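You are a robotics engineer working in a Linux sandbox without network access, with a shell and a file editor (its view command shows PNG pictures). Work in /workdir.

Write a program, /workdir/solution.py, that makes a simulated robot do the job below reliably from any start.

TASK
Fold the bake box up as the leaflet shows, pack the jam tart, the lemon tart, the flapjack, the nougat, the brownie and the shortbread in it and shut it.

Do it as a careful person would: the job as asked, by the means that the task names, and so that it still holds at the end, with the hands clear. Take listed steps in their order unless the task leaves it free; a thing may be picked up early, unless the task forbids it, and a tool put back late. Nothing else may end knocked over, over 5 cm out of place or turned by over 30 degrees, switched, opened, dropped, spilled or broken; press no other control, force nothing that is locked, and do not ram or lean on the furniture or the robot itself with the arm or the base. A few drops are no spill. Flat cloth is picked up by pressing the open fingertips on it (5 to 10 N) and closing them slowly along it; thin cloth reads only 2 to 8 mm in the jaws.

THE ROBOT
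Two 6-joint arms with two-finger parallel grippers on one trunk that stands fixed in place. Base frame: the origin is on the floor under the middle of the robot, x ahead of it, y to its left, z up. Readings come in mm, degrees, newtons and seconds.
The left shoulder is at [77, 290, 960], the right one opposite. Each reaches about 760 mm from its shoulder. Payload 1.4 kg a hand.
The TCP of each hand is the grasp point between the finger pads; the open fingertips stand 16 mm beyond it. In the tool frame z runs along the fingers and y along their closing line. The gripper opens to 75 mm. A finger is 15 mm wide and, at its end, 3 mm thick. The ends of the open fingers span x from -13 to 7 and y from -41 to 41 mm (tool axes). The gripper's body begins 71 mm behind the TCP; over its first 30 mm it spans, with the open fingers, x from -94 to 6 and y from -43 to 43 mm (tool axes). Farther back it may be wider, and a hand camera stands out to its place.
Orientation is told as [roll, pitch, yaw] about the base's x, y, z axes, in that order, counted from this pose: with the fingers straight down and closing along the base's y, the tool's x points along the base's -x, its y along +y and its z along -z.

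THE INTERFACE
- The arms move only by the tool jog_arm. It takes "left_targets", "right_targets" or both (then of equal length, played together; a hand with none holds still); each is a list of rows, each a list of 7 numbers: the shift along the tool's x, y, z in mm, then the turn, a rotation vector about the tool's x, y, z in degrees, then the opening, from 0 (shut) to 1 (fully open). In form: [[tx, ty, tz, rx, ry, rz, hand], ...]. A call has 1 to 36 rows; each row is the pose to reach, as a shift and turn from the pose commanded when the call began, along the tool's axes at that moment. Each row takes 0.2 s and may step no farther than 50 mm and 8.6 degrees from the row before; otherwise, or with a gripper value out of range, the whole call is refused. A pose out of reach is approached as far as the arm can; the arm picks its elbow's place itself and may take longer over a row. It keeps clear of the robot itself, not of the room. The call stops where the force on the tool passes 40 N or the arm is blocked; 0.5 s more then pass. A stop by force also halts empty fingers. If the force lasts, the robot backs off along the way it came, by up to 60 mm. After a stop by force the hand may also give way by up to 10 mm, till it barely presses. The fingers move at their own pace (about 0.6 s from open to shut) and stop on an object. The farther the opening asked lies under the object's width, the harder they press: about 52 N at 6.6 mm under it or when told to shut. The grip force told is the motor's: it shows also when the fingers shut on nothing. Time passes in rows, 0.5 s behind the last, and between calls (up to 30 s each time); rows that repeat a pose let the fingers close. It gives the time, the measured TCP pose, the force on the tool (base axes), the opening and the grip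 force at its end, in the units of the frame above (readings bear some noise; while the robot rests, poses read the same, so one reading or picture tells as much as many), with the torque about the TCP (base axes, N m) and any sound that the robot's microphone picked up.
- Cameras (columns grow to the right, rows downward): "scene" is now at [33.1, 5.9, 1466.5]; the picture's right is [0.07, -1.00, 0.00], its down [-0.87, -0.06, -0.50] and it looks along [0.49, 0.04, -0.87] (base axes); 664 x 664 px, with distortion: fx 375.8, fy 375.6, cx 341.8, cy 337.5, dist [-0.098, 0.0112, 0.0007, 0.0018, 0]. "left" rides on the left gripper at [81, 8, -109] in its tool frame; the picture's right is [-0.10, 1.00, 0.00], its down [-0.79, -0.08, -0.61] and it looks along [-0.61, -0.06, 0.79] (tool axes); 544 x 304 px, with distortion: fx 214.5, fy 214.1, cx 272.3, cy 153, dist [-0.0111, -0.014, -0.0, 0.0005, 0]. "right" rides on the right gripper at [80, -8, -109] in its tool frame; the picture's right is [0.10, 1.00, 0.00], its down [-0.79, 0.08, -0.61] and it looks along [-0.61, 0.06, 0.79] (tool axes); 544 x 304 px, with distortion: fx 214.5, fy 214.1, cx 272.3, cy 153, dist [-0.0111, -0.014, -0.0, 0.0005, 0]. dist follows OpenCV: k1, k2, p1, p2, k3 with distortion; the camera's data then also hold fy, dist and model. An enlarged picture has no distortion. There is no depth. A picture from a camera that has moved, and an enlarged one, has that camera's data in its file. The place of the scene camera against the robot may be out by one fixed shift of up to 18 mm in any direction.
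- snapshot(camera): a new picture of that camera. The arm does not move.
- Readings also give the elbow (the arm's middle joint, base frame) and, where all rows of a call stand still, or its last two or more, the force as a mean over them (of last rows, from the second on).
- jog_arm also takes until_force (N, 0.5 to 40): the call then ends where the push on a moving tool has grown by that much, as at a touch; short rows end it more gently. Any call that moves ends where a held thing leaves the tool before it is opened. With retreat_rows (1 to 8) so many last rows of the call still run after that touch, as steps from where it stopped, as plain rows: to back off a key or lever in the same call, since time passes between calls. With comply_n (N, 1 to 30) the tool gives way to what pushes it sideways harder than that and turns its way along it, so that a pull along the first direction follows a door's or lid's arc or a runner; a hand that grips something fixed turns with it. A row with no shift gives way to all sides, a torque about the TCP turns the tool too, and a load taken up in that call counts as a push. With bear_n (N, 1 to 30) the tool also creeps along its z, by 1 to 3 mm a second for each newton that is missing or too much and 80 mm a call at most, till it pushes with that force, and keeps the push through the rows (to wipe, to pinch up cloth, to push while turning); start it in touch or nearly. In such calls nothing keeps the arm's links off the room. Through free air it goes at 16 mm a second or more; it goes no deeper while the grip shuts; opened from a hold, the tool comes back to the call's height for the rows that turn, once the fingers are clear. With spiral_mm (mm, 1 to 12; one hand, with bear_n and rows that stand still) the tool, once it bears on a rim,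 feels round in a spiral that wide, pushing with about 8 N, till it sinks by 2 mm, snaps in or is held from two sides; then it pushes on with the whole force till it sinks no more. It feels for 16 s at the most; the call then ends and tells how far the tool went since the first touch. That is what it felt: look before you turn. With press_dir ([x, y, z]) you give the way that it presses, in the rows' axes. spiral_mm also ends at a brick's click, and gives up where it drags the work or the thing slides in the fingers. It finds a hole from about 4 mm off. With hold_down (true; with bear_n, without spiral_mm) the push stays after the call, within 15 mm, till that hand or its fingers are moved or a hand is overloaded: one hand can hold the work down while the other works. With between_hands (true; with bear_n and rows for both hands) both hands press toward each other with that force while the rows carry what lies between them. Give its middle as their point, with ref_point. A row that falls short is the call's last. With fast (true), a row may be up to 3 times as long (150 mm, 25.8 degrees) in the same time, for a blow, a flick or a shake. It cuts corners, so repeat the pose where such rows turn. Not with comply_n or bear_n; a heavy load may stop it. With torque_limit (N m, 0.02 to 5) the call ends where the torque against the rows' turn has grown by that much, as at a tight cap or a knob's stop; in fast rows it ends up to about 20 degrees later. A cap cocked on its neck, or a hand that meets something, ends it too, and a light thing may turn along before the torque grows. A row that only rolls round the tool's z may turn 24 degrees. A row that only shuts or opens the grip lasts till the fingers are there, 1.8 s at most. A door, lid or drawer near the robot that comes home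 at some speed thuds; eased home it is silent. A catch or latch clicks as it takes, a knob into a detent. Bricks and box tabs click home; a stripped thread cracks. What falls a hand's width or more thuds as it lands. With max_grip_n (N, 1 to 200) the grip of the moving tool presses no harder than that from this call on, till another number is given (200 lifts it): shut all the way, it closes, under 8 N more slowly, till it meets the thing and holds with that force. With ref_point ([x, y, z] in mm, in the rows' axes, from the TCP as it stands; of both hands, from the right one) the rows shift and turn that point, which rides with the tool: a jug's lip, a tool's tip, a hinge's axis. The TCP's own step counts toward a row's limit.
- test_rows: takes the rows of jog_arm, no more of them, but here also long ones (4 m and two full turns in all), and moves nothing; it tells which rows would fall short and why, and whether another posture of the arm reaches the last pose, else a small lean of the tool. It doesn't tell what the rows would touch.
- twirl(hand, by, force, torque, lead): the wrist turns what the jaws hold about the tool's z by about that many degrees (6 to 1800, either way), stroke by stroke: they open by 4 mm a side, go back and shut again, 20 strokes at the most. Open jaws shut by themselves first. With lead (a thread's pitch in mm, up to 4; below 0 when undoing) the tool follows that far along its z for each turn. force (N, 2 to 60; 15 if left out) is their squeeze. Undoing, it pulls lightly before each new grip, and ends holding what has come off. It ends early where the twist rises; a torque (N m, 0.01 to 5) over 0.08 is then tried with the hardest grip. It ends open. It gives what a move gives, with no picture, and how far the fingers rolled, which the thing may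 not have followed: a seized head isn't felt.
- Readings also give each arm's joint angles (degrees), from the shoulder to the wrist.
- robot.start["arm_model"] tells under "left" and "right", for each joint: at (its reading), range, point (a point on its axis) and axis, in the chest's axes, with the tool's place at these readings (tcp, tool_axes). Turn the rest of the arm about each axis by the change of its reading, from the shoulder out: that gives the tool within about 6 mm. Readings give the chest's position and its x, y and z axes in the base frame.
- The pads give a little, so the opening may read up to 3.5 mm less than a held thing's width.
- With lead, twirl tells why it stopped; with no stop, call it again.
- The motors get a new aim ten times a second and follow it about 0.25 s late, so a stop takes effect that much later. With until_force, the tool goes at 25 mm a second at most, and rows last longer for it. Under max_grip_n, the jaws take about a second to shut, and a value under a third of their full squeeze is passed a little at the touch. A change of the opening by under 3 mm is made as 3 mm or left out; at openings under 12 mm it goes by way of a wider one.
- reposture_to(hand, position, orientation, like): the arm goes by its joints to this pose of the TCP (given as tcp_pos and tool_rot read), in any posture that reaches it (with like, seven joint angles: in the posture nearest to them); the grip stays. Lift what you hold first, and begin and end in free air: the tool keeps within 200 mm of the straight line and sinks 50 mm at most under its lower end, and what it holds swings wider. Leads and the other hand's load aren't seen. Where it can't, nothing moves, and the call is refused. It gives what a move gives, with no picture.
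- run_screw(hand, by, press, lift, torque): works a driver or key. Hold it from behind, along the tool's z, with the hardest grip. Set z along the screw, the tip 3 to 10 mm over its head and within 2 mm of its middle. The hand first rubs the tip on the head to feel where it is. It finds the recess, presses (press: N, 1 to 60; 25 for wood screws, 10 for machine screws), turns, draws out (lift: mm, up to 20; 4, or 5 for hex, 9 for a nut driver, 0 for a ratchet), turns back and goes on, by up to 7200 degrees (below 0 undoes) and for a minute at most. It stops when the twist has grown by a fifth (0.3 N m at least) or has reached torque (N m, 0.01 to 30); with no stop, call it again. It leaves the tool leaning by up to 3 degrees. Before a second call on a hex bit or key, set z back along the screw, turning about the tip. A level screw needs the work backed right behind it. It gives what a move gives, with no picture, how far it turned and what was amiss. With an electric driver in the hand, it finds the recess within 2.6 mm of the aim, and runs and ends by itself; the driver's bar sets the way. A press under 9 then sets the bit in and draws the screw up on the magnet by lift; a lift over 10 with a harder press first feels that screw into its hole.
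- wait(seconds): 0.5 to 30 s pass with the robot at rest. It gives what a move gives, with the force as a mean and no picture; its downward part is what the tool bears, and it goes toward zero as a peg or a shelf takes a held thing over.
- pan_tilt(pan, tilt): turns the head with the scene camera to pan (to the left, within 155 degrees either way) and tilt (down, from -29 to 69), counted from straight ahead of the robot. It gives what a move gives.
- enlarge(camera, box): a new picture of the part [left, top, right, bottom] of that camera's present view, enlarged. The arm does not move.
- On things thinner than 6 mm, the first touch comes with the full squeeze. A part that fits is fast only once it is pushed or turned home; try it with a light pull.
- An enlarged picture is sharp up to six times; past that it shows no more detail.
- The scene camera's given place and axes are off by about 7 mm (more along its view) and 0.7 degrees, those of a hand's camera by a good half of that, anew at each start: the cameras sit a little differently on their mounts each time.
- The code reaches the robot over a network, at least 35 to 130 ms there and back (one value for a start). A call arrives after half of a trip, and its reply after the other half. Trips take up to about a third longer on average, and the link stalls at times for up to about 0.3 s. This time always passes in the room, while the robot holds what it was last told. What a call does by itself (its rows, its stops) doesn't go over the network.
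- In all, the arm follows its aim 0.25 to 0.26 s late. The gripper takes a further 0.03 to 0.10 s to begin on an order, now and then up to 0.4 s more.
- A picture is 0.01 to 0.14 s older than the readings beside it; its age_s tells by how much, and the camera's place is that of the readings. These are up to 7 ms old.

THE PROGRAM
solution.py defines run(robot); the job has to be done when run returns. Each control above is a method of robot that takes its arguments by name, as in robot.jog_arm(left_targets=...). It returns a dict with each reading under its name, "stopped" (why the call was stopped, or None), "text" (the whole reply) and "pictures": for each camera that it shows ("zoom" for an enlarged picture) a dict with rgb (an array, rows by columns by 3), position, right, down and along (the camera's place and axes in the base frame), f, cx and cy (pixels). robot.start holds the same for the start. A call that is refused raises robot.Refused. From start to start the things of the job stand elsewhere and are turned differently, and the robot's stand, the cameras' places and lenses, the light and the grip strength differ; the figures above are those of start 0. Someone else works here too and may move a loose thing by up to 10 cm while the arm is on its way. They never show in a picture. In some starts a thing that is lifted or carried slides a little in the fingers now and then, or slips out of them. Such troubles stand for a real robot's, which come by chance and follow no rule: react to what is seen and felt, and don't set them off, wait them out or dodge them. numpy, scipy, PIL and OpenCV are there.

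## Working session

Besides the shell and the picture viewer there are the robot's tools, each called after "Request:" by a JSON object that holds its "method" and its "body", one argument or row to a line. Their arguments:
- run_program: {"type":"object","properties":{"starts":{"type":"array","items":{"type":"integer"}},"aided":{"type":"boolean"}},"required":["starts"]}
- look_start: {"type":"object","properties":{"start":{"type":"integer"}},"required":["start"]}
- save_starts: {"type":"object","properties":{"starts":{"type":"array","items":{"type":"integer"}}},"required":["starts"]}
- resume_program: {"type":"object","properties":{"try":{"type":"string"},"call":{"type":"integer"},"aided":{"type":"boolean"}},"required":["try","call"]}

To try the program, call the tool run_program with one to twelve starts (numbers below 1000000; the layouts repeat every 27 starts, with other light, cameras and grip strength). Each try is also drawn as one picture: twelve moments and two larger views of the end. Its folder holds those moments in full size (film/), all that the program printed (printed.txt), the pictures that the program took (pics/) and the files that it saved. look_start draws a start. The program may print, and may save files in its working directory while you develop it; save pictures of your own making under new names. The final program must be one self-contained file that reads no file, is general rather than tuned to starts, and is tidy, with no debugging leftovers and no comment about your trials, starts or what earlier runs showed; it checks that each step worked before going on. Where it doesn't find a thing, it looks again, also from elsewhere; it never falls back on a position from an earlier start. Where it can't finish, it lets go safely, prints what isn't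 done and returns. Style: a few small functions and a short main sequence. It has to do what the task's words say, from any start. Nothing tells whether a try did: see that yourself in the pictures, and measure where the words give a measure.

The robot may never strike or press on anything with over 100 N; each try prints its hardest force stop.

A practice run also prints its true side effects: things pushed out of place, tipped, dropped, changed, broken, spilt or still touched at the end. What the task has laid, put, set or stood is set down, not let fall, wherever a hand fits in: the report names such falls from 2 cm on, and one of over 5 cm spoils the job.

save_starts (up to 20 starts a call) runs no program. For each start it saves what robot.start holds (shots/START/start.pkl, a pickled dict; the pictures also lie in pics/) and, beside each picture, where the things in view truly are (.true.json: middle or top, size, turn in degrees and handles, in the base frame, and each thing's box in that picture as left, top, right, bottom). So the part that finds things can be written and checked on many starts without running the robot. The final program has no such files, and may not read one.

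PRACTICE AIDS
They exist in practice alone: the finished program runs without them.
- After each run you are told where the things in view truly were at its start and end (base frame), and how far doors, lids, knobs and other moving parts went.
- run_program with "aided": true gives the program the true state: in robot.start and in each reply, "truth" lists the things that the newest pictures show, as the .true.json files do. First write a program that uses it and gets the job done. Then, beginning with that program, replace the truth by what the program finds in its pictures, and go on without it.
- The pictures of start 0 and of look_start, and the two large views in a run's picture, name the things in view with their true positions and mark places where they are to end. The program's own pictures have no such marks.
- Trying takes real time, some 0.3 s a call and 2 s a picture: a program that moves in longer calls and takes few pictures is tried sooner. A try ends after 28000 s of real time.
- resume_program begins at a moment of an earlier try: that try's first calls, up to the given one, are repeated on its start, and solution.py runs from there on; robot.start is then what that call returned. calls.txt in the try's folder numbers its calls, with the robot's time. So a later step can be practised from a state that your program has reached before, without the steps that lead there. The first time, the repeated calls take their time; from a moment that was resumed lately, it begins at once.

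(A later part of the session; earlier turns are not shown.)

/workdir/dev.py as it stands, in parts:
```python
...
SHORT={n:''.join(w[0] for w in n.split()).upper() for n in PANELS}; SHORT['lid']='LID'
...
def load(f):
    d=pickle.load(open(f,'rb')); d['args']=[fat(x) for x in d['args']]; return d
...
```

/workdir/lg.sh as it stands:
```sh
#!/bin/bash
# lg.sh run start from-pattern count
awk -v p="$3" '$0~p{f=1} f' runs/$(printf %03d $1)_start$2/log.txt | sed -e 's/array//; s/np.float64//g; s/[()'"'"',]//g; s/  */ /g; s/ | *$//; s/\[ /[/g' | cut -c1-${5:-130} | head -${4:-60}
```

Request:
{"method": "run_program", "body": {
  "starts": [33,53,38,28,30,50,61,62,64,66],
  "aided": true
}}

```text
start 33: the program ran to its end; ended at 1268 s after 537 calls; force stops 0; side effects: none; picture: runs/068_start33/film.png
truly, at the start (base frame, mm): bake box middle [559.0, 244.0, 741.0], turned 32.0 degrees; jam tart middle [459.0, -244.0, 752.0], turned -14.0 degrees; bake box inside top [558.0, 246.0, 743.0], turned 32.0 degrees; lemon tart middle [531.0, -269.0, 752.0], turned -26.0 degrees; flapjack middle [484.0, -174.0, 753.0], turned -15.0 degrees; nougat middle [555.0, -199.0, 754.0], turned -22.0 degrees; brownie middle [508.0, -103.0, 754.0], turned -11.0 degrees; shortbread middle [580.0, -128.0, 752.0], turned -24.0 degrees; bake box left side middle [462.0, 183.0, 741.0], turned to 0.0 degrees (shut 90.0, open 0.0); bake box left back ear middle [409.0, 267.0, 741.0], turned to 0.0 degrees (shut 90.0, open 0.0); bake box left front ear middle [517.0, 96.0, 741.0], turned to -0.0 degrees (shut 90.0, open 0.0); bake box left lid wing middle [364.0, 356.0, 741.0], turned to 0.0 degrees (shut 90.0, open 0.0); bake box back wall middle [505.0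, 329.0, 741.0], turned to -0.0 degrees (shut 90.0, open 0.0); bake box front wall middle [613.0, 160.0, 741.0], turned to -0.0 degrees (shut 90.0, open 0.0); bake box wall top middle [627.0, 137.0, 741.0], turned to -0.0 degrees (shut 90.0, open 0.0); bake box inner wall middle [641.0, 115.0, 741.0], turned to 0.0 degrees (shut 90.0, open 0.0)
truly, at the end (base frame, mm): bake box middle [416.0, 132.0, 742.0], turned -7.0 degrees; jam tart middle [459.0, -244.0, 752.0], turned -14.0 degrees; bake box inside top [416.0, 134.0, 743.0], turned -7.0 degrees; lemon tart middle [531.0, -269.0, 752.0], turned -26.0 degrees; flapjack middle [484.0, -174.0, 753.0], turned -15.0 degrees; nougat middle [555.0, -199.0, 754.0], turned -22.0 degrees; brownie middle [508.0, -103.0, 754.0], turned -11.0 degrees; shortbread middle [580.0, -128.0, 752.0], turned -24.0 degrees; bake box left lid wing middle [337.0, 343.0, 742.0], turned to 0.3 degrees (shut 90.0, open 0.0); bake box lid flap middle [452.0, 416.0, 741.0], turned to 0.0 degrees (shut 90.0, open 0.0); bake box lid middle [441.0, 326.0, 741.0], turned to 0.0 degrees (shut 90.0, open 0.0); bake box left back ear middle [360.0, 216.0, 766.0], turned to 84.5 degrees (shut 90.0, open 0.0); bake box back wall middle [428.0, 232.0, 742.0], turned to -0.0 degrees (shut 90.0, open 0.0); bake box left side middle [324.0, 144.0, 765.0], turned to 88.2 degrees (shut 90.0, open 0.0); bake box right lid wing middle [545.0, 316.0, 742.0], turned to 0.6 degrees (shut 90.0, open 0.0); baking tray middle [520.0, -186.0, 744.0], turned -19.0 degrees
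truly, parts that move: bake box left side turns from 90 (shut) to 0 (open) degrees: 0 at the start, 0 to 150.3 on the way, 88.2 at the end; bake box left back ear turns from 90 (shut) to 0 (open) degrees: 0 at the start, -42.8 to 145.7 on the way, 84.5 at the end; bake box left front ear turns from 90 (shut) to 0 (open) degrees: -0 at the start, -42.9 to 142.4 on the way, 85.9 at the end; bake box left lid wing turns from 90 (shut) to 0 (open) degrees: 0 at the start, 0 to 0.3 on the way, 0.3 at the end; bake box back wall turns from 90 (shut) to 0 (open) degrees: -0 at the start, -0.3 to 0.2 on the way, -0 at the end; bake box front wall turns from 90 (shut) to 0 (open) degrees: -0 at the start, -0.2 to 90.6 on the way, 51.3 at the end; bake box wall top turns from 90 (shut) to 0 (open) degrees: -0 at the start, -0 to 18.8 on the way, 6.8 at the end; bake box inner wall turns from 90 (shut) to 0 (open) degrees: 0 at the start, 0 to 122.3 on the way, 71.9 at the end
Not done from this step on: roll front (the inner wall does not go down)

start 53: the program ran to its end; ended at 1413 s after 579 calls; force stops 0; side effects: none; picture: runs/068_start53/film.png
truly, at the start (base frame, mm): bake box middle [345.0, 235.0, 741.0], turned -15.0 degrees; jam tart middle [228.0, -167.0, 752.0], turned 0.0 degrees; bake box inside top [345.0, 236.0, 743.0], turned -15.0 degrees; lemon tart middle [304.0, -173.0, 752.0], turned -12.0 degrees; flapjack middle [235.0, -93.0, 753.0], turned -1.0 degrees; nougat middle [310.0, -99.0, 754.0], turned -8.0 degrees; brownie middle [241.0, -18.0, 754.0], turned 3.0 degrees; shortbread middle [316.0, -24.0, 752.0], turned -10.0 degrees; bake box wall top middle [312.0, 112.0, 741.0], turned to -0.0 degrees (shut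 90.0, open 0.0); bake box inner wall middle [305.0, 86.0, 741.0], turned to 0.0 degrees (shut 90.0, open 0.0); bake box front wall middle [319.0, 138.0, 741.0], turned to -0.0 degrees (shut 90.0, open 0.0); baking tray middle [272.0, -96.0, 744.0], turned -5.0 degrees; bake box right front ear middle [430.0, 106.0, 741.0], turned to -0.0 degrees (shut 90.0, open 0.0); bake box left front ear middle [207.0, 165.0, 741.0], turned to -0.0 degrees (shut 90.0, open 0.0); bake box right side middle [456.0, 205.0, 741.0], turned to 0.0 degrees (shut 90.0, open 0.0); bake box left side middle [234.0, 264.0, 741.0], turned to 0.0 degrees (shut 90.0, open 0.0)
truly, at the end (base frame, mm): bake box middle [366.0, 180.0, 742.0], turned 2.0 degrees; jam tart middle [228.0, -167.0, 752.0], turned 0.0 degrees; bake box inside top [366.0, 182.0, 743.0], turned 2.0 degrees; lemon tart middle [304.0, -173.0, 752.0], turned -12.0 degrees; flapjack middle [235.0, -93.0, 753.0], turned -1.0 degrees; nougat middle [310.0, -99.0, 754.0], turned -8.0 degrees; brownie middle [241.0, -18.0, 754.0], turned 3.0 degrees; shortbread middle [316.0, -24.0, 752.0], turned -10.0 degrees; bake box lid flap middle [357.0, 466.0, 742.0], turned to 0.2 degrees (shut 90.0, open 0.0); bake box left lid wing middle [255.0, 375.0, 742.0], turned to 0.3 degrees (shut 90.0, open 0.0); bake box lid middle [360.0, 375.0, 741.0], turned to 0.0 degrees (shut 90.0, open 0.0); bake box left back ear middle [297.0, 251.0, 767.0], turned to 89.6 degrees (shut 90.0, open 0.0); bake box back wall middle [363.0, 280.0, 742.0], turned to -0.0 degrees (shut 90.0, open 0.0); bake box right lid wing middle [465.0, 382.0, 742.0], turned to 0.2 degrees (shut 90.0, open 0.0); bake box right back ear middle [429.0, 257.0, 765.0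], turned to 86.5 degrees (shut 90.0, open 0.0); bake box left side middle [273.0, 177.0, 765.0], turned to 86.0 degrees (shut 90.0, open 0.0)
truly, parts that move: bake box wall top turns from 90 (shut) to 0 (open) degrees: -0 at the start, -2.3 to 12.5 on the way, 1.5 at the end; bake box inner wall turns from 90 (shut) to 0 (open) degrees: 0 at the start, 0 to 122.7 on the way, 72.2 at the end; bake box front wall turns from 90 (shut) to 0 (open) degrees: -0 at the start, -0.1 to 90.5 on the way, 51 at the end; bake box right front ear turns from 90 (shut) to 0 (open) degrees: -0 at the start, -39.2 to 152.4 on the way, 88.8 at the end; bake box left front ear turns from 90 (shut) to 0 (open) degrees: -0 at the start, -24.3 to 152.2 on the way, 87 at the end; bake box right side turns from 90 (shut) to 0 (open) degrees: 0 at the start, 0 to 151.6 on the way, 89.2 at the end; bake box left side turns from 90 (shut) to 0 (open) degrees: 0 at the start, 0 to 144.8 on the way, 86 at the end; bake box left lid wing turns from 90 (shut) to 0 (open) degrees: 0 at the start, 0 to 0.3 on the way, 0.3 at the end
Not done from this step on: roll front (the inner wall does not go down)

start 38: the program ran to its end; ended at 1278 s after 534 calls; force stops 1, the hardest at 40 N; side effects: none; picture: runs/068_start38/film.png
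truly, at the start (base frame, mm): bake box middle [394.0, 178.0, 741.0], turned -37.0 degrees; jam tart middle [528.0, -101.0, 752.0], turned -163.0 degrees; bake box inside top [395.0, 179.0, 743.0], turned -37.0 degrees; lemon tart middle [454.0, -116.0, 752.0], turned -175.0 degrees; flapjack middle [543.0, -174.0, 753.0], turned -164.0 degrees; nougat middle [469.0, -190.0, 754.0], turned -171.0 degrees; brownie middle [558.0, -248.0, 754.0], turned -160.0 degrees; shortbread middle [484.0, -263.0, 752.0], turned -173.0 degrees; bake box inner wall middle [300.0, 56.0, 741.0], turned to 0.0 degrees (shut 90.0, open 0.0); bake box wall top middle [316.0, 77.0, 741.0], turned to -0.0 degrees (shut 90.0, open 0.0); bake box front wall middle [333.0, 98.0, 741.0], turned to -0.0 degrees (shut 90.0, open 0.0); bake box left front ear middle [240.0, 167.0, 741.0], turned to -0.0 degrees (shut 90.0, open 0.0); bake box right front ear middle [423.0, 27.0, 741.0], turned to -0.0 degrees (shut 90.0, open 0.0); baking tray middle [506.0, -182.0, 744.0], turned -168.0 degrees; bake box left side middle [302.0, 248.0, 741.0], turned to 0.0 degrees (shut 90.0, open 0.0); bake box right side middle [485.0, 108.0, 741.0], turned to 0.0 degrees (shut 90.0, open 0.0)
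truly, at the end (base frame, mm): bake box middle [439.0, 180.0, 742.0], turned 4.0 degrees; jam tart middle [528.0, -101.0, 752.0], turned -163.0 degrees; bake box inside top [438.0, 182.0, 743.0], turned 4.0 degrees; lemon tart middle [454.0, -116.0, 752.0], turned -175.0 degrees; flapjack middle [543.0, -174.0, 753.0], turned -164.0 degrees; nougat middle [469.0, -190.0, 754.0], turned -171.0 degrees; brownie middle [558.0, -248.0, 754.0], turned -160.0 degrees; shortbread middle [484.0, -263.0, 752.0], turned -173.0 degrees; bake box left lid wing middle [320.0, 371.0, 742.0], turned to 0.1 degrees (shut 90.0, open 0.0); bake box lid flap middle [419.0, 465.0, 742.0], turned to 0.0 degrees (shut 90.0, open 0.0); bake box lid middle [425.0, 375.0, 741.0], turned to 0.0 degrees (shut 90.0, open 0.0); bake box left back ear middle [368.0, 250.0, 766.0], turned to 87.2 degrees (shut 90.0, open 0.0); bake box back wall middle [432.0, 280.0, 742.0], turned to -0.0 degrees (shut 90.0, open 0.0); bake box right lid wing middle [530.0, 385.0, 742.0], turned to 0.2 degrees (shut 90.0, open 0.0); bake box left side middle [346.0, 174.0, 765.0], turned to 88.0 degrees (shut 90.0, open 0.0); bake box right back ear middle [498.0, 257.0, 765.0], turned to 91.4 degrees (shut 90.0, open 0.0)
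truly, parts that move: bake box inner wall turns from 90 (shut) to 0 (open) degrees: 0 at the start, 0 to 137.5 on the way, 81.3 at the end; bake box wall top turns from 90 (shut) to 0 (open) degrees: -0 at the start, -2.2 to 11.9 on the way, 1.3 at the end; bake box front wall turns from 90 (shut) to 0 (open) degrees: -0 at the start, -0.1 to 90.5 on the way, 52.4 at the end; bake box left front ear turns from 90 (shut) to 0 (open) degrees: -0 at the start, -35.2 to 123.8 on the way, 85.9 at the end; bake box right front ear turns from 90 (shut) to 0 (open) degrees: -0 at the start, -47.8 to 145.4 on the way, 87.4 at the end; bake box left side turns from 90 (shut) to 0 (open) degrees: 0 at the start, 0 to 148.4 on the way, 88 at the end; bake box right side turns from 90 (shut) to 0 (open) degrees: 0 at the start, 0 to 154.2 on the way, 90.5 at the end; bake box left back ear turns from 90 (shut) to 0 (open) degrees: 0 at the start, -35.1 to 148.1 on the way, 87.2 at the end
Not done from this step on: roll front (the right arm was stopped: stopped in row 12 (right hand): the force on the tool passed its limit at 40 N (the readings are from after the stop); the commanded pose is now the measured one)

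start 28: the program ran to its end; ended at 1540 s after 611 calls; force stops 0; side effects: none; picture: runs/068_start28/film.png
truly, at the start (base frame, mm): bake box middle [486.0, 249.0, 741.0], turned -9.0 degrees; jam tart middle [431.0, -115.0, 752.0], turned -65.0 degrees; bake box inside top [486.0, 250.0, 743.0], turned -9.0 degrees; lemon tart middle [457.0, -186.0, 752.0], turned -77.0 degrees; flapjack middle [501.0, -89.0, 753.0], turned -66.0 degrees; nougat middle [528.0, -160.0, 754.0], turned -73.0 degrees; brownie middle [571.0, -62.0, 754.0], turned -62.0 degrees; shortbread middle [598.0, -134.0, 752.0], turned -75.0 degrees; bake box left front ear middle [356.0, 166.0, 741.0], turned to -0.0 degrees (shut 90.0, open 0.0); bake box left side middle [372.0, 267.0, 741.0], turned to 0.0 degrees (shut 90.0, open 0.0); bake box inner wall middle [461.0, 97.0, 741.0], turned to 0.0 degrees (shut 90.0, open 0.0); bake box wall top middle [465.0, 123.0, 741.0], turned to -0.0 degrees (shut 90.0, open 0.0); bake box front wall middle [470.0, 150.0, 741.0], turned to -0.0 degrees (shut 90.0, open 0.0); baking tray middle [514.0, -124.0, 744.0], turned -70.0 degrees; bake box left back ear middle [388.0, 365.0, 741.0], turned to 0.0 degrees (shut 90.0, open 0.0); bake box right front ear middle [583.0, 129.0, 741.0], turned to -0.0 degrees (shut 90.0, open 0.0)
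truly, at the end (base frame, mm): bake box middle [429.0, 136.0, 742.0], turned -7.0 degrees; jam tart middle [431.0, -115.0, 752.0], turned -65.0 degrees; bake box inside top [430.0, 138.0, 743.0], turned -7.0 degrees; lemon tart middle [457.0, -186.0, 752.0], turned -77.0 degrees; flapjack middle [501.0, -89.0, 753.0], turned -66.0 degrees; nougat middle [528.0, -160.0, 754.0], turned -73.0 degrees; brownie middle [571.0, -62.0, 754.0], turned -62.0 degrees; shortbread middle [598.0, -134.0, 752.0], turned -75.0 degrees; bake box left lid wing middle [351.0, 346.0, 742.0], turned to 0.1 degrees (shut 90.0, open 0.0); bake box lid flap middle [466.0, 419.0, 742.0], turned to 0.0 degrees (shut 90.0, open 0.0); bake box lid middle [455.0, 330.0, 741.0], turned to 0.0 degrees (shut 90.0, open 0.0); bake box left back ear middle [375.0, 218.0, 764.0], turned to 87.2 degrees (shut 90.0, open 0.0); bake box back wall middle [442.0, 235.0, 742.0], turned to -0.0 degrees (shut 90.0, open 0.0); bake box left side middle [339.0, 148.0, 765.0], turned to 91.6 degrees (shut 90.0, open 0.0); bake box right lid wing middle [559.0, 319.0, 742.0], turned to 0.1 degrees (shut 90.0, open 0.0)
truly, parts that move: bake box left front ear turns from 90 (shut) to 0 (open) degrees: -0 at the start, -67.8 to 150.4 on the way, 88.5 at the end; bake box left side turns from 90 (shut) to 0 (open) degrees: 0 at the start, 0 to 160.6 on the way, 91.6 at the end; bake box inner wall turns from 90 (shut) to 0 (open) degrees: 0 at the start, 0 to 131.5 on the way, 77.2 at the end; bake box wall top turns from 90 (shut) to 0 (open) degrees: -0 at the start, -2.2 to 13.1 on the way, 1.5 at the end; bake box front wall turns from 90 (shut) to 0 (open) degrees: -0 at the start, -0.1 to 90.5 on the way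, 51.7 at the end; bake box left back ear turns from 90 (shut) to 0 (open) degrees: 0 at the start, -68.1 to 151.7 on the way, 87.2 at the end; bake box right front ear turns from 90 (shut) to 0 (open) degrees: -0 at the start, -69.2 to 151.8 on the way, 89.2 at the end; bake box left lid wing turns from 90 (shut) to 0 (open) degrees: 0 at the start, 0 to 0.1 on the way, 0.1 at the end
Not done from this step on: roll front (the inner wall does not go down)

start 30: the program ran to its end; ended at 1342 s after 580 calls; force stops 0; side effects: none; picture: runs/068_start30/film.png
truly, at the start (base frame, mm): bake box middle [416.0, 239.0, 741.0], turned -98.0 degrees; jam tart middle [296.0, -145.0, 752.0], turned -26.0 degrees; bake box inside top [418.0, 239.0, 743.0], turned -98.0 degrees; lemon tart middle [361.0, -185.0, 752.0], turned -38.0 degrees; flapjack middle [335.0, -81.0, 753.0], turned -27.0 degrees; nougat middle [400.0, -121.0, 754.0], turned -34.0 degrees; brownie middle [374.0, -17.0, 754.0], turned -23.0 degrees; shortbread middle [439.0, -57.0, 752.0], turned -36.0 degrees; bake box right front ear middle [299.0, 140.0, 741.0], turned to -0.0 degrees (shut 90.0, open 0.0); bake box right side middle [401.0, 125.0, 741.0], turned to 0.0 degrees (shut 90.0, open 0.0); bake box front wall middle [317.0, 253.0, 741.0], turned to -0.0 degrees (shut 90.0, open 0.0); bake box wall top middle [290.0, 257.0, 741.0], turned to -0.0 degrees (shut 90.0, open 0.0); bake box inner wall middle [264.0, 260.0, 741.0], turned to 0.0 degrees (shut 90.0, open 0.0); bake box right back ear middle [499.0, 112.0, 741.0], turned to 0.0 degrees (shut 90.0, open 0.0); baking tray middle [367.0, -101.0, 744.0], turned -31.0 degrees; bake box back wall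 middle [516.0, 226.0, 741.0], turned to -0.0 degrees (shut 90.0, open 0.0)
truly, at the end (base frame, mm): bake box middle [369.0, 208.0, 742.0], turned 8.0 degrees; jam tart middle [296.0, -145.0, 752.0], turned -26.0 degrees; bake box inside top [369.0, 210.0, 743.0], turned 8.0 degrees; lemon tart middle [361.0, -185.0, 752.0], turned -38.0 degrees; flapjack middle [335.0, -81.0, 753.0], turned -27.0 degrees; nougat middle [400.0, -121.0, 754.0], turned -34.0 degrees; brownie middle [374.0, -17.0, 754.0], turned -23.0 degrees; shortbread middle [439.0, -57.0, 752.0], turned -36.0 degrees; bake box lid flap middle [327.0, 491.0, 742.0], turned to 0.1 degrees (shut 90.0, open 0.0); bake box left lid wing middle [236.0, 389.0, 742.0], turned to 0.5 degrees (shut 90.0, open 0.0); bake box lid middle [340.0, 402.0, 741.0], turned to 0.0 degrees (shut 90.0, open 0.0); bake box left back ear middle [293.0, 271.0, 766.0], turned to 90.4 degrees (shut 90.0, open 0.0); bake box right lid wing middle [444.0, 420.0, 742.0], turned to 0.5 degrees (shut 90.0, open 0.0); bake box back wall middle [354.0, 308.0, 742.0], turned to -0.0 degrees (shut 90.0, open 0.0); bake box right back ear middle [423.0, 292.0, 766.0], turned to 86.0 degrees (shut 90.0, open 0.0); bake box left side middle [278.0, 195.0, 765.0], turned to 88.6 degrees (shut 90.0, open 0.0)
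truly, parts that move: bake box right front ear turns from 90 (shut) to 0 (open) degrees: -0 at the start, -33.6 to 137.5 on the way, 88.4 at the end; bake box right side turns from 90 (shut) to 0 (open) degrees: 0 at the start, 0 to 148.1 on the way, 87.2 at the end; bake box front wall turns from 90 (shut) to 0 (open) degrees: -0 at the start, -0.9 to 90.6 on the way, 51 at the end; bake box wall top turns from 90 (shut) to 0 (open) degrees: -0 at the start, -0 to 16.6 on the way, 5.3 at the end; bake box inner wall turns from 90 (shut) to 0 (open) degrees: 0 at the start, 0 to 127.3 on the way, 74.4 at the end; bake box right back ear turns from 90 (shut) to 0 (open) degrees: 0 at the start, -33.6 to 147.1 on the way, 86 at the end; bake box back wall turns from 90 (shut) to 0 (open) degrees: -0 at the start, -5.4 to 1.5 on the way, -0 at the end; bake box left front ear turns from 90 (shut) to 0 (open) degrees: -0 at the start, -43 to 144.8 on the way, 86.1 at the end
Not done from this step on: roll front (the inner wall does not go down)

start 50: the program ran to its end; ended at 1529 s after 605 calls; force stops 0; side effects: none; picture: runs/068_start50/film.png
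truly, at the start (base frame, mm): bake box middle [453.0, 111.0, 741.0], turned 4.0 degrees; jam tart middle [549.0, -159.0, 752.0], turned -133.0 degrees; bake box inside top [453.0, 113.0, 743.0], turned 4.0 degrees; lemon tart middle [493.0, -211.0, 752.0], turned -145.0 degrees; flapjack middle [599.0, -215.0, 753.0], turned -134.0 degrees; nougat middle [543.0, -266.0, 754.0], turned -141.0 degrees; brownie middle [650.0, -270.0, 754.0], turned -130.0 degrees; shortbread middle [594.0, -321.0, 752.0], turned -143.0 degrees; bake box left side middle [338.0, 102.0, 741.0], turned to 0.0 degrees (shut 90.0, open 0.0); bake box left front ear middle [346.0, 0.0, 741.0], turned to -0.0 degrees (shut 90.0, open 0.0); bake box left back ear middle [331.0, 202.0, 741.0], turned to 0.0 degrees (shut 90.0, open 0.0); bake box front wall middle [461.0, 11.0, 741.0], turned to -0.0 degrees (shut 90.0, open 0.0); bake box wall top middle [463.0, -16.0, 741.0], turned to -0.0 degrees (shut 90.0, open 0.0); bake box back wall middle [445.0, 211.0, 741.0], turned to -0.0 degrees (shut 90.0, open 0.0); bake box inner wall middle [465.0, -42.0, 741.0], turned to 0.0 degrees (shut 90.0, open 0.0); bake box left lid wing middle [333.0, 301.0, 741.0], turned to 0.0 degrees (shut 90.0, open 0.0)
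truly, at the end (base frame, mm): bake box middle [503.0, 67.0, 742.0], turned -60.0 degrees; jam tart middle [549.0, -159.0, 752.0], turned -133.0 degrees; bake box inside top [505.0, 67.0, 743.0], turned -60.0 degrees; lemon tart middle [493.0, -211.0, 752.0], turned -145.0 degrees; flapjack middle [599.0, -215.0, 753.0], turned -134.0 degrees; nougat middle [543.0, -266.0, 754.0], turned -141.0 degrees; brownie middle [650.0, -270.0, 754.0], turned -130.0 degrees; shortbread middle [594.0, -321.0, 752.0], turned -143.0 degrees
truly, parts that move: bake box left side turns from 90 (shut) to 0 (open) degrees: 0 at the start, 0 to 147.2 on the way, 87.1 at the end; bake box left front ear turns from 90 (shut) to 0 (open) degrees: -0 at the start, -30.2 to 129.1 on the way, 84.9 at the end; bake box left back ear turns from 90 (shut) to 0 (open) degrees: 0 at the start, -30.1 to 156.3 on the way, 90.9 at the end; bake box front wall turns from 90 (shut) to 0 (open) degrees: -0 at the start, -0.1 to 90.5 on the way, 50.9 at the end; bake box wall top turns from 90 (shut) to 0 (open) degrees: -0 at the start, -3.1 to 11.2 on the way, 1.4 at the end; bake box back wall turns from 90 (shut) to 0 (open) degrees: -0 at the start, -5.3 to 1 on the way, -0 at the end; bake box inner wall turns from 90 (shut) to 0 (open) degrees: 0 at the start, 0 to 129.5 on the way, 76.7 at the end; bake box left lid wing turns from 90 (shut) to 0 (open) degrees: 0 at the start, 0 to 0.4 on the way, 0.4 at the end
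Not done from this step on: roll front (the inner wall does not go down)

start 61: the program ran to its end; ended at 1498 s after 613 calls; force stops 0; side effects: none; picture: runs/068_start61/film.png
truly, at the start (base frame, mm): bake box middle [506.0, 220.0, 741.0], turned 11.0 degrees; jam tart middle [516.0, -231.0, 752.0], turned -14.0 degrees; bake box inside top [505.0, 221.0, 743.0], turned 11.0 degrees; lemon tart middle [588.0, -256.0, 752.0], turned -26.0 degrees; flapjack middle [541.0, -160.0, 753.0], turned -15.0 degrees; nougat middle [613.0, -186.0, 754.0], turned -22.0 degrees; brownie middle [566.0, -90.0, 754.0], turned -11.0 degrees; shortbread middle [638.0, -115.0, 752.0], turned -24.0 degrees; bake box left front ear middle [413.0, 97.0, 741.0], turned to -0.0 degrees (shut 90.0, open 0.0); bake box left side middle [393.0, 197.0, 741.0], turned to 0.0 degrees (shut 90.0, open 0.0); bake box left back ear middle [374.0, 295.0, 741.0], turned to 0.0 degrees (shut 90.0, open 0.0); baking tray middle [577.0, -173.0, 744.0], turned -19.0 degrees; bake box front wall middle [525.0, 121.0, 741.0], turned to -0.0 degrees (shut 90.0, open 0.0); bake box wall top middle [530.0, 95.0, 741.0], turned to -0.0 degrees (shut 90.0, open 0.0); bake box inner wall middle [535.0, 69.0, 741.0], turned to 0.0 degrees (shut 90.0, open 0.0); bake box back wall middle [486.0, 318.0, 741.0], turned to -0.0 degrees (shut 90.0, open 0.0)
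truly, at the end (base frame, mm): bake box middle [435.0, 136.0, 742.0], turned 1.0 degrees; jam tart middle [516.0, -231.0, 752.0], turned -14.0 degrees; bake box inside top [435.0, 137.0, 743.0], turned 1.0 degrees; lemon tart middle [588.0, -256.0, 752.0], turned -26.0 degrees; flapjack middle [541.0, -160.0, 753.0], turned -15.0 degrees; nougat middle [613.0, -186.0, 754.0], turned -22.0 degrees; brownie middle [566.0, -90.0, 754.0], turned -11.0 degrees; shortbread middle [638.0, -115.0, 752.0], turned -24.0 degrees; bake box left lid wing middle [326.0, 332.0, 742.0], turned to 0.2 degrees (shut 90.0, open 0.0); bake box lid flap middle [429.0, 422.0, 742.0], turned to 0.0 degrees (shut 90.0, open 0.0); bake box lid middle [431.0, 331.0, 741.0], turned to 0.0 degrees (shut 90.0, open 0.0); bake box left back ear middle [367.0, 208.0, 767.0], turned to 88.8 degrees (shut 90.0, open 0.0); bake box back wall middle [433.0, 236.0, 742.0], turned to -0.0 degrees (shut 90.0, open 0.0); bake box right lid wing middle [536.0, 336.0, 742.0], turned to 0.2 degrees (shut 90.0, open 0.0)
truly, parts that move: bake box left front ear turns from 90 (shut) to 0 (open) degrees: -0 at the start, -27.1 to 126.6 on the way, 84.2 at the end; bake box left side turns from 90 (shut) to 0 (open) degrees: 0 at the start, 0 to 145.8 on the way, 86.1 at the end; bake box left back ear turns from 90 (shut) to 0 (open) degrees: 0 at the start, -27.1 to 151.5 on the way, 88.8 at the end; bake box front wall turns from 90 (shut) to 0 (open) degrees: -0 at the start, -0.1 to 90.6 on the way, 51.5 at the end; bake box wall top turns from 90 (shut) to 0 (open) degrees: -0 at the start, -2.5 to 13.7 on the way, 1.5 at the end; bake box inner wall turns from 90 (shut) to 0 (open) degrees: 0 at the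 start, 0 to 126.3 on the way, 74.4 at the end; bake box back wall turns from 90 (shut) to 0 (open) degrees: -0 at the start, -5.9 to 1.8 on the way, -0 at the end; bake box left lid wing turns from 90 (shut) to 0 (open) degrees: 0 at the start, 0 to 0.2 on the way, 0.2 at the end
Not done from this step on: roll front (the inner wall does not go down)

start 62: the program ran to its end; ended at 1356 s after 562 calls; force stops 0; side effects: none; picture: runs/068_start62/film.png
truly, at the start (base frame, mm): bake box middle [478.0, 137.0, 741.0], turned -43.0 degrees; jam tart middle [523.0, -313.0, 752.0], turned 38.0 degrees; bake box inside top [479.0, 139.0, 743.0], turned -43.0 degrees; lemon tart middle [587.0, -271.0, 752.0], turned 26.0 degrees; flapjack middle [483.0, -250.0, 753.0], turned 37.0 degrees; nougat middle [547.0, -208.0, 754.0], turned 30.0 degrees; brownie middle [442.0, -187.0, 754.0], turned 41.0 degrees; shortbread middle [506.0, -145.0, 752.0], turned 28.0 degrees; bake box left front ear middle [324.0, 141.0, 741.0], turned to -0.0 degrees (shut 90.0, open 0.0); bake box inner wall middle [373.0, 25.0, 741.0], turned to 0.0 degrees (shut 90.0, open 0.0); bake box wall top middle [391.0, 44.0, 741.0], turned to -0.0 degrees (shut 90.0, open 0.0); bake box front wall middle [409.0, 64.0, 741.0], turned to -0.0 degrees (shut 90.0, open 0.0); baking tray middle [515.0, -229.0, 744.0], turned 33.0 degrees; bake box left side middle [393.0, 216.0, 741.0], turned to 0.0 degrees (shut 90.0, open 0.0); bake box right front ear middle [492.0, -16.0, 741.0], turned to -0.0 degrees (shut 90.0, open 0.0); bake box right side middle [562.0, 59.0, 741.0], turned to 0.0 degrees (shut 90.0, open 0.0)
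truly, at the end (base frame, mm): bake box middle [429.0, 163.0, 742.0], turned 14.0 degrees; jam tart middle [523.0, -313.0, 752.0], turned 38.0 degrees; bake box inside top [428.0, 165.0, 743.0], turned 14.0 degrees; lemon tart middle [587.0, -271.0, 752.0], turned 26.0 degrees; flapjack middle [483.0, -250.0, 753.0], turned 37.0 degrees; nougat middle [547.0, -208.0, 754.0], turned 30.0 degrees; brownie middle [442.0, -187.0, 754.0], turned 41.0 degrees; shortbread middle [506.0, -145.0, 752.0], turned 28.0 degrees; bake box lid flap middle [361.0, 441.0, 742.0], turned to 0.0 degrees (shut 90.0, open 0.0); bake box left lid wing middle [280.0, 331.0, 742.0], turned to 0.1 degrees (shut 90.0, open 0.0); bake box lid middle [382.0, 353.0, 742.0], turned to -0.0 degrees (shut 90.0, open 0.0); bake box right lid wing middle [483.0, 381.0, 742.0], turned to 0.1 degrees (shut 90.0, open 0.0); bake box left back ear middle [347.0, 222.0, 765.0], turned to 83.9 degrees (shut 90.0, open 0.0); bake box back wall middle [405.0, 261.0, 742.0], turned to -0.0 degrees (shut 90.0, open 0.0); baking tray middle [515.0, -229.0, 744.0], turned 33.0 degrees; bake box right back ear middle [474.0, 250.0, 765.0], turned to 89.4 degrees (shut 90.0, open 0.0)
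truly, parts that move: bake box left front ear turns from 90 (shut) to 0 (open) degrees: -0 at the start, -50.5 to 154.8 on the way, 89.2 at the end; bake box inner wall turns from 90 (shut) to 0 (open) degrees: 0 at the start, 0 to 122.3 on the way, 71.5 at the end; bake box wall top turns from 90 (shut) to 0 (open) degrees: -0 at the start, -1.9 to 12 on the way, 1.5 at the end; bake box front wall turns from 90 (shut) to 0 (open) degrees: -0 at the start, -0.1 to 90.5 on the way, 50.9 at the end; bake box left side turns from 90 (shut) to 0 (open) degrees: 0 at the start, 0 to 152.9 on the way, 90.5 at the end; bake box right front ear turns from 90 (shut) to 0 (open) degrees: -0 at the start, -52.6 to 145.4 on the way, 88 at the end; bake box right side turns from 90 (shut) to 0 (open) degrees: 0 at the start, 0 to 155.8 on the way, 90.8 at the end; bake box left back ear turns from 90 (shut) to 0 (open) degrees: 0 at the start, -50.4 to 143 on the way, 83.9 at the end
Not done from this step on: roll front (the inner wall does not go down)

start 64: the program ran to its end; ended at 1418 s after 594 calls; force stops 0; side effects: none; picture: runs/068_start64/film.png
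truly, at the start (base frame, mm): bake box middle [517.0, 205.0, 741.0], turned -11.0 degrees; jam tart middle [504.0, -238.0, 752.0], turned 111.0 degrees; bake box inside top [518.0, 207.0, 743.0], turned -11.0 degrees; lemon tart middle [482.0, -165.0, 752.0], turned 99.0 degrees; flapjack middle [432.0, -259.0, 753.0], turned 110.0 degrees; nougat middle [410.0, -187.0, 754.0], turned 103.0 degrees; brownie middle [360.0, -281.0, 754.0], turned 114.0 degrees; shortbread middle [338.0, -208.0, 752.0], turned 101.0 degrees; bake box left front ear middle [385.0, 126.0, 741.0], turned to -0.0 degrees (shut 90.0, open 0.0); baking tray middle [421.0, -223.0, 744.0], turned 106.0 degrees; bake box inner wall middle [489.0, 54.0, 741.0], turned to 0.0 degrees (shut 90.0, open 0.0); bake box left side middle [404.0, 227.0, 741.0], turned to 0.0 degrees (shut 90.0, open 0.0); bake box wall top middle [494.0, 80.0, 741.0], turned to -0.0 degrees (shut 90.0, open 0.0); bake box front wall middle [499.0, 107.0, 741.0], turned to -0.0 degrees (shut 90.0, open 0.0); bake box left back ear middle [423.0, 325.0, 741.0], turned to 0.0 degrees (shut 90.0, open 0.0); bake box right front ear middle [611.0, 84.0, 741.0], turned to -0.0 degrees (shut 90.0, open 0.0)
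truly, at the end (base frame, mm): bake box middle [432.0, 133.0, 742.0], turned 10.0 degrees; jam tart middle [504.0, -238.0, 752.0], turned 111.0 degrees; bake box inside top [432.0, 135.0, 743.0], turned 10.0 degrees; lemon tart middle [482.0, -165.0, 752.0], turned 99.0 degrees; flapjack middle [432.0, -259.0, 753.0], turned 110.0 degrees; nougat middle [410.0, -187.0, 754.0], turned 103.0 degrees; brownie middle [360.0, -281.0, 754.0], turned 114.0 degrees; shortbread middle [338.0, -208.0, 752.0], turned 101.0 degrees; bake box lid flap middle [382.0, 415.0, 742.0], turned to 0.0 degrees (shut 90.0, open 0.0); bake box left lid wing middle [294.0, 310.0, 742.0], turned to 0.2 degrees (shut 90.0, open 0.0); bake box lid middle [397.0, 326.0, 742.0], turned to -0.0 degrees (shut 90.0, open 0.0); baking tray middle [421.0, -223.0, 744.0], turned 106.0 degrees; bake box right lid wing middle [500.0, 347.0, 742.0], turned to 0.2 degrees (shut 90.0, open 0.0); bake box left back ear middle [353.0, 195.0, 767.0], turned to 87.8 degrees (shut 90.0, open 0.0); bake box back wall middle [414.0, 232.0, 742.0], turned to 0.0 degrees (shut 90.0, open 0.0); bake box right back ear middle [482.0, 218.0, 764.0], turned to 88.0 degrees (shut 90.0, open 0.0)
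truly, parts that move: bake box left front ear turns from 90 (shut) to 0 (open) degrees: -0 at the start, -31 to 128.8 on the way, 84.2 at the end; bake box inner wall turns from 90 (shut) to 0 (open) degrees: 0 at the start, 0 to 130.2 on the way, 77.2 at the end; bake box left side turns from 90 (shut) to 0 (open) degrees: 0 at the start, 0 to 147.5 on the way, 86.4 at the end; bake box wall top turns from 90 (shut) to 0 (open) degrees: -0 at the start, -2.2 to 11.5 on the way, -0 at the end; bake box front wall turns from 90 (shut) to 0 (open) degrees: -0 at the start, -0 to 90.5 on the way, 50.2 at the end; bake box left back ear turns from 90 (shut) to 0 (open) degrees: 0 at the start, -30.9 to 151.8 on the way, 87.8 at the end; bake box right front ear turns from 90 (shut) to 0 (open) degrees: -0 at the start, -76.2 to 153.8 on the way, 90.8 at the end; bake box left lid wing turns from 90 (shut) to 0 (open) degrees: 0 at the start, 0 to 0.2 on the way, 0.2 at the end
Not done from this step on: roll front (the inner wall does not go down)

start 66: the program ran to its end; ended at 1263 s after 521 calls; force stops 0; side effects: none; picture: runs/068_start66/film.png
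truly, at the start (base frame, mm): bake box middle [469.0, 206.0, 741.0], turned 51.0 degrees; jam tart middle [593.0, -159.0, 752.0], turned 143.0 degrees; bake box inside top [468.0, 207.0, 743.0], turned 51.0 degrees; lemon tart middle [537.0, -108.0, 752.0], turned 131.0 degrees; flapjack middle [542.0, -215.0, 753.0], turned 142.0 degrees; nougat middle [486.0, -163.0, 754.0], turned 135.0 degrees; brownie middle [491.0, -270.0, 754.0], turned 146.0 degrees; shortbread middle [435.0, -219.0, 752.0], turned 133.0 degrees; bake box left side middle [397.0, 116.0, 741.0], turned to 0.0 degrees (shut 90.0, open 0.0); bake box left back ear middle [319.0, 179.0, 741.0], turned to 0.0 degrees (shut 90.0, open 0.0); bake box left front ear middle [477.0, 52.0, 741.0], turned to -0.0 degrees (shut 90.0, open 0.0); bake box left lid wing middle [249.0, 249.0, 741.0], turned to 0.0 degrees (shut 90.0, open 0.0); bake box back wall middle [391.0, 269.0, 741.0], turned to -0.0 degrees (shut 90.0, open 0.0); bake box front wall middle [547.0, 143.0, 741.0], turned to -0.0 degrees (shut 90.0, open 0.0); bake box wall top middle [568.0, 126.0, 741.0], turned to -0.0 degrees (shut 90.0, open 0.0); bake box lid middle [317.0, 329.0, 741.0], turned to 0.0 degrees (shut 90.0, open 0.0)
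truly, at the end (base frame, mm): bake box middle [418.0, 147.0, 742.0], turned 26.0 degrees; jam tart middle [593.0, -159.0, 752.0], turned 143.0 degrees; bake box inside top [417.0, 149.0, 743.0], turned 26.0 degrees; lemon tart middle [537.0, -108.0, 752.0], turned 131.0 degrees; flapjack middle [542.0, -215.0, 753.0], turned 142.0 degrees; nougat middle [486.0, -163.0, 754.0], turned 135.0 degrees; brownie middle [491.0, -270.0, 754.0], turned 146.0 degrees; shortbread middle [435.0, -219.0, 752.0], turned 133.0 degrees; bake box lid flap middle [295.0, 405.0, 742.0], turned to 0.0 degrees (shut 90.0, open 0.0); bake box lid middle [334.0, 324.0, 741.0], turned to 0.0 degrees (shut 90.0, open 0.0); bake box left lid wing middle [238.0, 281.0, 742.0], turned to 0.1 degrees (shut 90.0, open 0.0); bake box right lid wing middle [427.0, 372.0, 742.0], turned to 0.2 degrees (shut 90.0, open 0.0); bake box back wall middle [375.0, 238.0, 742.0], turned to -0.0 degrees (shut 90.0, open 0.0); bake box left back ear middle [326.0, 185.0, 767.0], turned to 90.3 degrees (shut 90.0, open 0.0); bake box right back ear middle [444.0, 242.0, 764.0], turned to 88.2 degrees (shut 90.0, open 0.0); baking tray middle [514.0, -189.0, 744.0], turned 138.0 degrees
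truly, parts that move: bake box left side turns from 90 (shut) to 0 (open) degrees: 0 at the start, 0 to 144.5 on the way, 86.1 at the end; bake box left back ear turns from 90 (shut) to 0 (open) degrees: 0 at the start, -23.4 to 152.7 on the way, 90.3 at the end; bake box left front ear turns from 90 (shut) to 0 (open) degrees: -0 at the start, -23.5 to 154.5 on the way, 88.4 at the end; bake box left lid wing turns from 90 (shut) to 0 (open) degrees: 0 at the start, 0 to 0.1 on the way, 0.1 at the end; bake box back wall turns from 90 (shut) to 0 (open) degrees: -0 at the start, -2.5 to 1.9 on the way, -0 at the end; bake box front wall turns from 90 (shut) to 0 (open) degrees: -0 at the start, -0 to 91 on the way, 52.4 at the end; bake box wall top turns from 90 (shut) to 0 (open) degrees: -0 at the start, -5.4 to 12.8 on the way, 1.4 at the end; bake box lid turns from 90 (shut) to 0 (open) degrees: 0 at the start, -0.1 to 1.9 on the way, 0 at the end
Not done from this step on: roll front (the inner wall does not go down)
```

```bash
cd /workdir; ./lg.sh 68 53 '== crease' 48; for s in 33 38 28 ; do ./lg.sh 68 $s '== roll' 8; done
```

```text
824 #316 == crease_inner_wall
824 #316 plan 20 left -1 10 0 None
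845 #321 stroke 4.3/2.0 chord 46.9 | WT 7 IW 38 FW 2 RS 92 g 40.5 f 11
857 #327 s25 0.96 [0 1 -1] WT=3 IW=9 | WT -1 IW 12 FW 0 RFE 84 RS 90 
857 #327 plan 21 left -1 10 0 None
880 #332 stroke 3.8/2.0 chord 45.5 | WT 4 IW 56 RS 92 g 38.9 f 13
892 #338 s26 0.96 [-1 0 0] WT=12 !IW=10 | WT -0 IW 26 RFE 82 RS 90 
892 #338 == fold_flap wall top 38
892 #338 plan 23 left -1 0 16 None
915 #343 stroke 21.6/22.3 chord 54.5 | WT 12 IW 79 [415 202 33 0] g 47.7 f 0
926 #349 s27 0.95 [0 1 0] WT=14 !IW=26 | WT 0 IW 42 
926 #349 == raise_front
926 #349 plan 14 right -1 24 50 0 15 240 30
949 #355 pinched | FW 3 g 2.4 f 31
963 #367 carried | WT -2 IW 13 FW 80 LFE 87 RS 86 [410 197 30 0] g 2.6 f 32
979 #375 s28 0.93 [0 1 0] FW=44 WT=-7 | IW 27 FW 43 RFE 87 
979 #375 == square_side left side
979 #375 plan 25 left left side -1 0 None
995 #378 squared | LFE 89 LS 92 [414 198 30 0] g 2.9 f 14
1002 #384 s29 0.93 [0 0 0] WT=-7 LS=87 | LFE 87 LS 86 
1002 #384 == square_side right side
1002 #384 plan 25 left right side 1 0 None
1015 #387 squared | RFE 88 RS 92 g 2.6 f 12
1023 #393 s30 0.93 [0 1 0] WT=-6 RS=88 | RS 90 
1023 #393 == roll_front
1023 #393 plan 1 -> 16 [0. -20. 0.] left left side -1 0
1044 #397 slid | LS 89 [417 177 31 0] g 2.6 f 12
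1052 #403 s31 0.93 [0 1 0] WT=-5 | RFE 87 LS 86 
1052 #403 plan 14 right -1 20 16 40 160 330 0
1087 #423 rolled | WT 11 IW 105 FW 88 LFE 89 g 36.5 f 1
1092 #424 down | WT 1 IW 120 FW 84 g 41.4 f 29
1098 #425 squeezed -14.0 | WT -2 IW 123 g 40.9 f 50
1102 #426 loose | WT 1 IW 72 FW 51 LFE 87 g 75.0 f 0
1102 #426 TROUBLE the inner wall does not go down
1117 #435 s32 0.95 [0 1 0] FW=47 WT=46 !IW=30
1117 #435 == roll_front
1117 #435 plan 13 -> 20 [-60. 80. -10.] left right side 1 0
1141 #439 slid | [360 258 22 1] g 2.6 f 17
1148 #445 s33 0.92 [0 1 -1]
1148 #445 plan -19 -> 20 [0. -80. -20.] left right side 1 0
1165 #449 slid | [366 180 2 1] g 2.4 f 20
1173 #455 s34 0.92 [0 1 0]
1173 #455 plan 20 right -1 10 16 40 160 330 0
1201 #475 rolled | WT 7 IW 116 FW 83 LFE 89 g 34.5 f 0
1205 #476 down | WT 3 RFE 89 g 40.5 f 24
1212 #477 squeezed -10.1 | WT 1 FW 80 g 40.0 f 48
1215 #478 loose | IW 72 FW 51 LFE 87 g 74.6 f 0
1215 #478 TROUBLE the inner wall does not go down
940 #371 == roll_front
940 #371 plan 6 -> 21 [-60. -20. 50.] left left side 1 15
960 #375 slid | [415 130 -8 1] g 2.5 f 18
970 #381 s30 0.89 [0 0 0] !WT=5 !IW=31
970 #381 plan 21 right -1 10 0 0 100 0 0
999 #401 rolled | LFE 90 FW 90 WT 17 IW 98 RFE 90 g 33.3 f 2
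1004 #402 down | FW 86 WT 3 IW 105 g 41.7 f 27
1010 #403 squeezed -7.2 | FW 78 IW 111 RFE 88 g 40.9 f 52
979 #378 == roll_front
979 #378 plan 17 right -1 20 16 40 160 330 0
1009 #398 rolled | IW 114 WT 10 FW 86 LFE 89 LS 85 g 33.3 f 2
1013 #399 down | IW 128 FW 88 LS 87 g 37.2 f 0
1020 #400 squeezed -10.6 | IW 138 WT 1 LS 89 LID 3 BW -4 g 33.5 f 46
1023 #401 loose | IW 81 FW 51 LFE 86 LID 0 BW -0 g 75.0 f 0
1023 #401 TROUBLE the inner wall does not go down
1039 #410 s31 0.91 [1 0 1] FW=45 WT=62 !IW=24 | RS 90 
1192 #445 == roll_front
1192 #445 plan 8 -> 21 [-20. -20. 40.] left left side 1 30
1211 #449 slid | LS 85 LBE 84 [431 137 -7 0] g 2.5 f 18
1221 #455 s36 0.88 [0 0 0] !WT=9 | LBE 87 
1221 #455 plan 21 right -1 10 16 40 160 330 0
1252 #475 rolled | LFE 90 IW 104 WT 10 FW 90 g 35.3 f 1
1256 #476 down | IW 112 WT 2 FW 82 g 41.0 f 29
1262 #477 squeezed -7.5 | LFE 88 IW 116 FW 77 g 40.7 f 58
```

```bash
cd /workdir && cat > my/tr.py <<'E'
# tr.py run start from to names : true angles per call
import sys,pickle,glob
sys.path.insert(0,'/workdir')
from dev import SHORT
import numpy as np
def trace(r,s):
    f=open(glob.glob('/workdir/runs/%03d_start%s*'%(int(r),s))[0]+'/trace.bin','rb'); T=[]
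    while 1:
        try: T.append(pickle.load(f))
        except EOFError: return T
if __name__=='__main__':
    r,s,a,b=sys.argv[1:5]; T=[t for t in trace(r,s) if int(a)<=t[0]<=int(b) and t[1]=='jog_arm']
    for n in sys.argv[5:]:
        if n in('left','right'): print('gap',*['%3.0f'%t[2][n+'_finger_gap'] for t in T]); continue
        print('%-3s'%n,*[next(('%3.0f'%v for k,v in t[3].items() if SHORT[k]==n),'  .') for t in T])
E
for d in runs/06[45]*; do if grep -q 'rolled' $d/log.txt; then echo $d; grep -m1 -A7 'rolled' $d/log.txt | cut -c1-110 | grep -v -e look -e survey -e plan -e '==' ; fi; done
```

```text
runs/064_start0
1015 #352   rolled |   g 44.7 f 0
1019 #353   down |   g 36.9 f 0
1025 #354   squeezed |   g 0.0 f 40
1028 #355 TROUBLE the inner wall does not go down |   
runs/064_start2
1422 #469   rolled | LFE 76 FW 14 WT 53 RFE 79  g 44.0 f 0
1425 #470   down | LFE 78 FW 31 WT 61 IW 4  g 40.0 f 14
1432 #471   squeezed | LFE 89 FW 85 WT 6 IW -2 RFE 89  g 2.4 f 44
1434 #472 TROUBLE the inner wall does not go down | LFE 78 FW 45 WT 32 IW 2  
runs/064_start24
1272 #439   rolled | FW 90 WT 63 LFE 95  g 45.9 f 0
1276 #440   down | FW 72 WT 94 IW 13 LFE 89 LS 90  g 38.1 f 6
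1283 #441   squeezed | WT 98 IW 7  g 0.0 f 40
1286 #442 TROUBLE the inner wall does not go down | FW 68 WT 67 IW 3  
runs/065_start27
1013 #380   rolled | LFE 123 IW 10 WT 73 FW 91 RFE 98  g 44.8 f 1
1017 #381   down | LFE 124 IW 15 WT 82  g 38.0 f 5
1024 #382   squeezed | LFE 114 IW 3 WT 84 RFE 93  g 0.0 f 40
1027 #383 TROUBLE the inner wall does not go down | LFE 86 IW 6 WT 60 FW 76  
runs/065_start28
1051 #396   rolled | LFE 92 IW 15 WT 91 FW 79 RFE 92  g 44.3 f 1
1055 #397   down | LFE 90 IW 48 WT 97 FW 88 RFE 90  g 38.5 f 0
1061 #398   squeezed | IW 110 WT 70 FW 90  g 8.6 f 43
1116 #416   stroke 30.0/30.0 chord 62.5 | RLW 10  g 54.4 f 0
runs/065_start30
968 #373   rolled | RFE 92 FW 86 WT 85 IW 16  g 44.6 f 2
973 #374   down | RFE 90 FW 90 WT 97 IW 38 LFE 90  g 40.8 f 29
975 #375 STOP stopped in row 4 (right hand): the held thing left the tool; the commanded pose is now the | IW 
983 #377   squeezed | WT 71 IW 109 BW -2 [342 234 -14   1] g 8.4 f 52
1012 #391 TROUBLE the front wall does not stay folded |   
runs/065_start32
1030 #392   rolled | LFE 87 WT 58 IW 4 FW 76 [413 128 -14   0] g 50.2 f 30
1034 #393   down | LFE 91 WT 100 IW 15 FW 52  g 48.6 f 29
1041 #394   squeezed | LFE 88 FW 47  g 48.3 f 57
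1044 #395 TROUBLE the inner wall does not go down | LFE 83 WT 59 IW 2 FW 41  
runs/065_start36
933 #362   rolled | FW 85 WT 89 IW 25  g 43.9 f 1
937 #363   down | FW 88 WT 97 IW 40  g 39.9 f 15
943 #364   squeezed | FW 90 WT 72 IW 108  g 8.6 f 41
    heard: click, click
985 #378   stroke 29.3/30.0 chord 62.0 | RLW 4 [349 161   3   0] g 55.4 f 0
runs/065_start38
981 #372   rolled | WT 45 FW 91 LFE 94 RFE 93  g 49.7 f 30
985 #373   down | IW 12 WT 91 FW 68 LFE 88 RFE 88  g 49.8 f 30
992 #374   squeezed | WT 94 FW 63  g 49.6 f 50
995 #375 TROUBLE the inner wall does not go down | IW 0 WT 54 FW 51 LFE 84  
```

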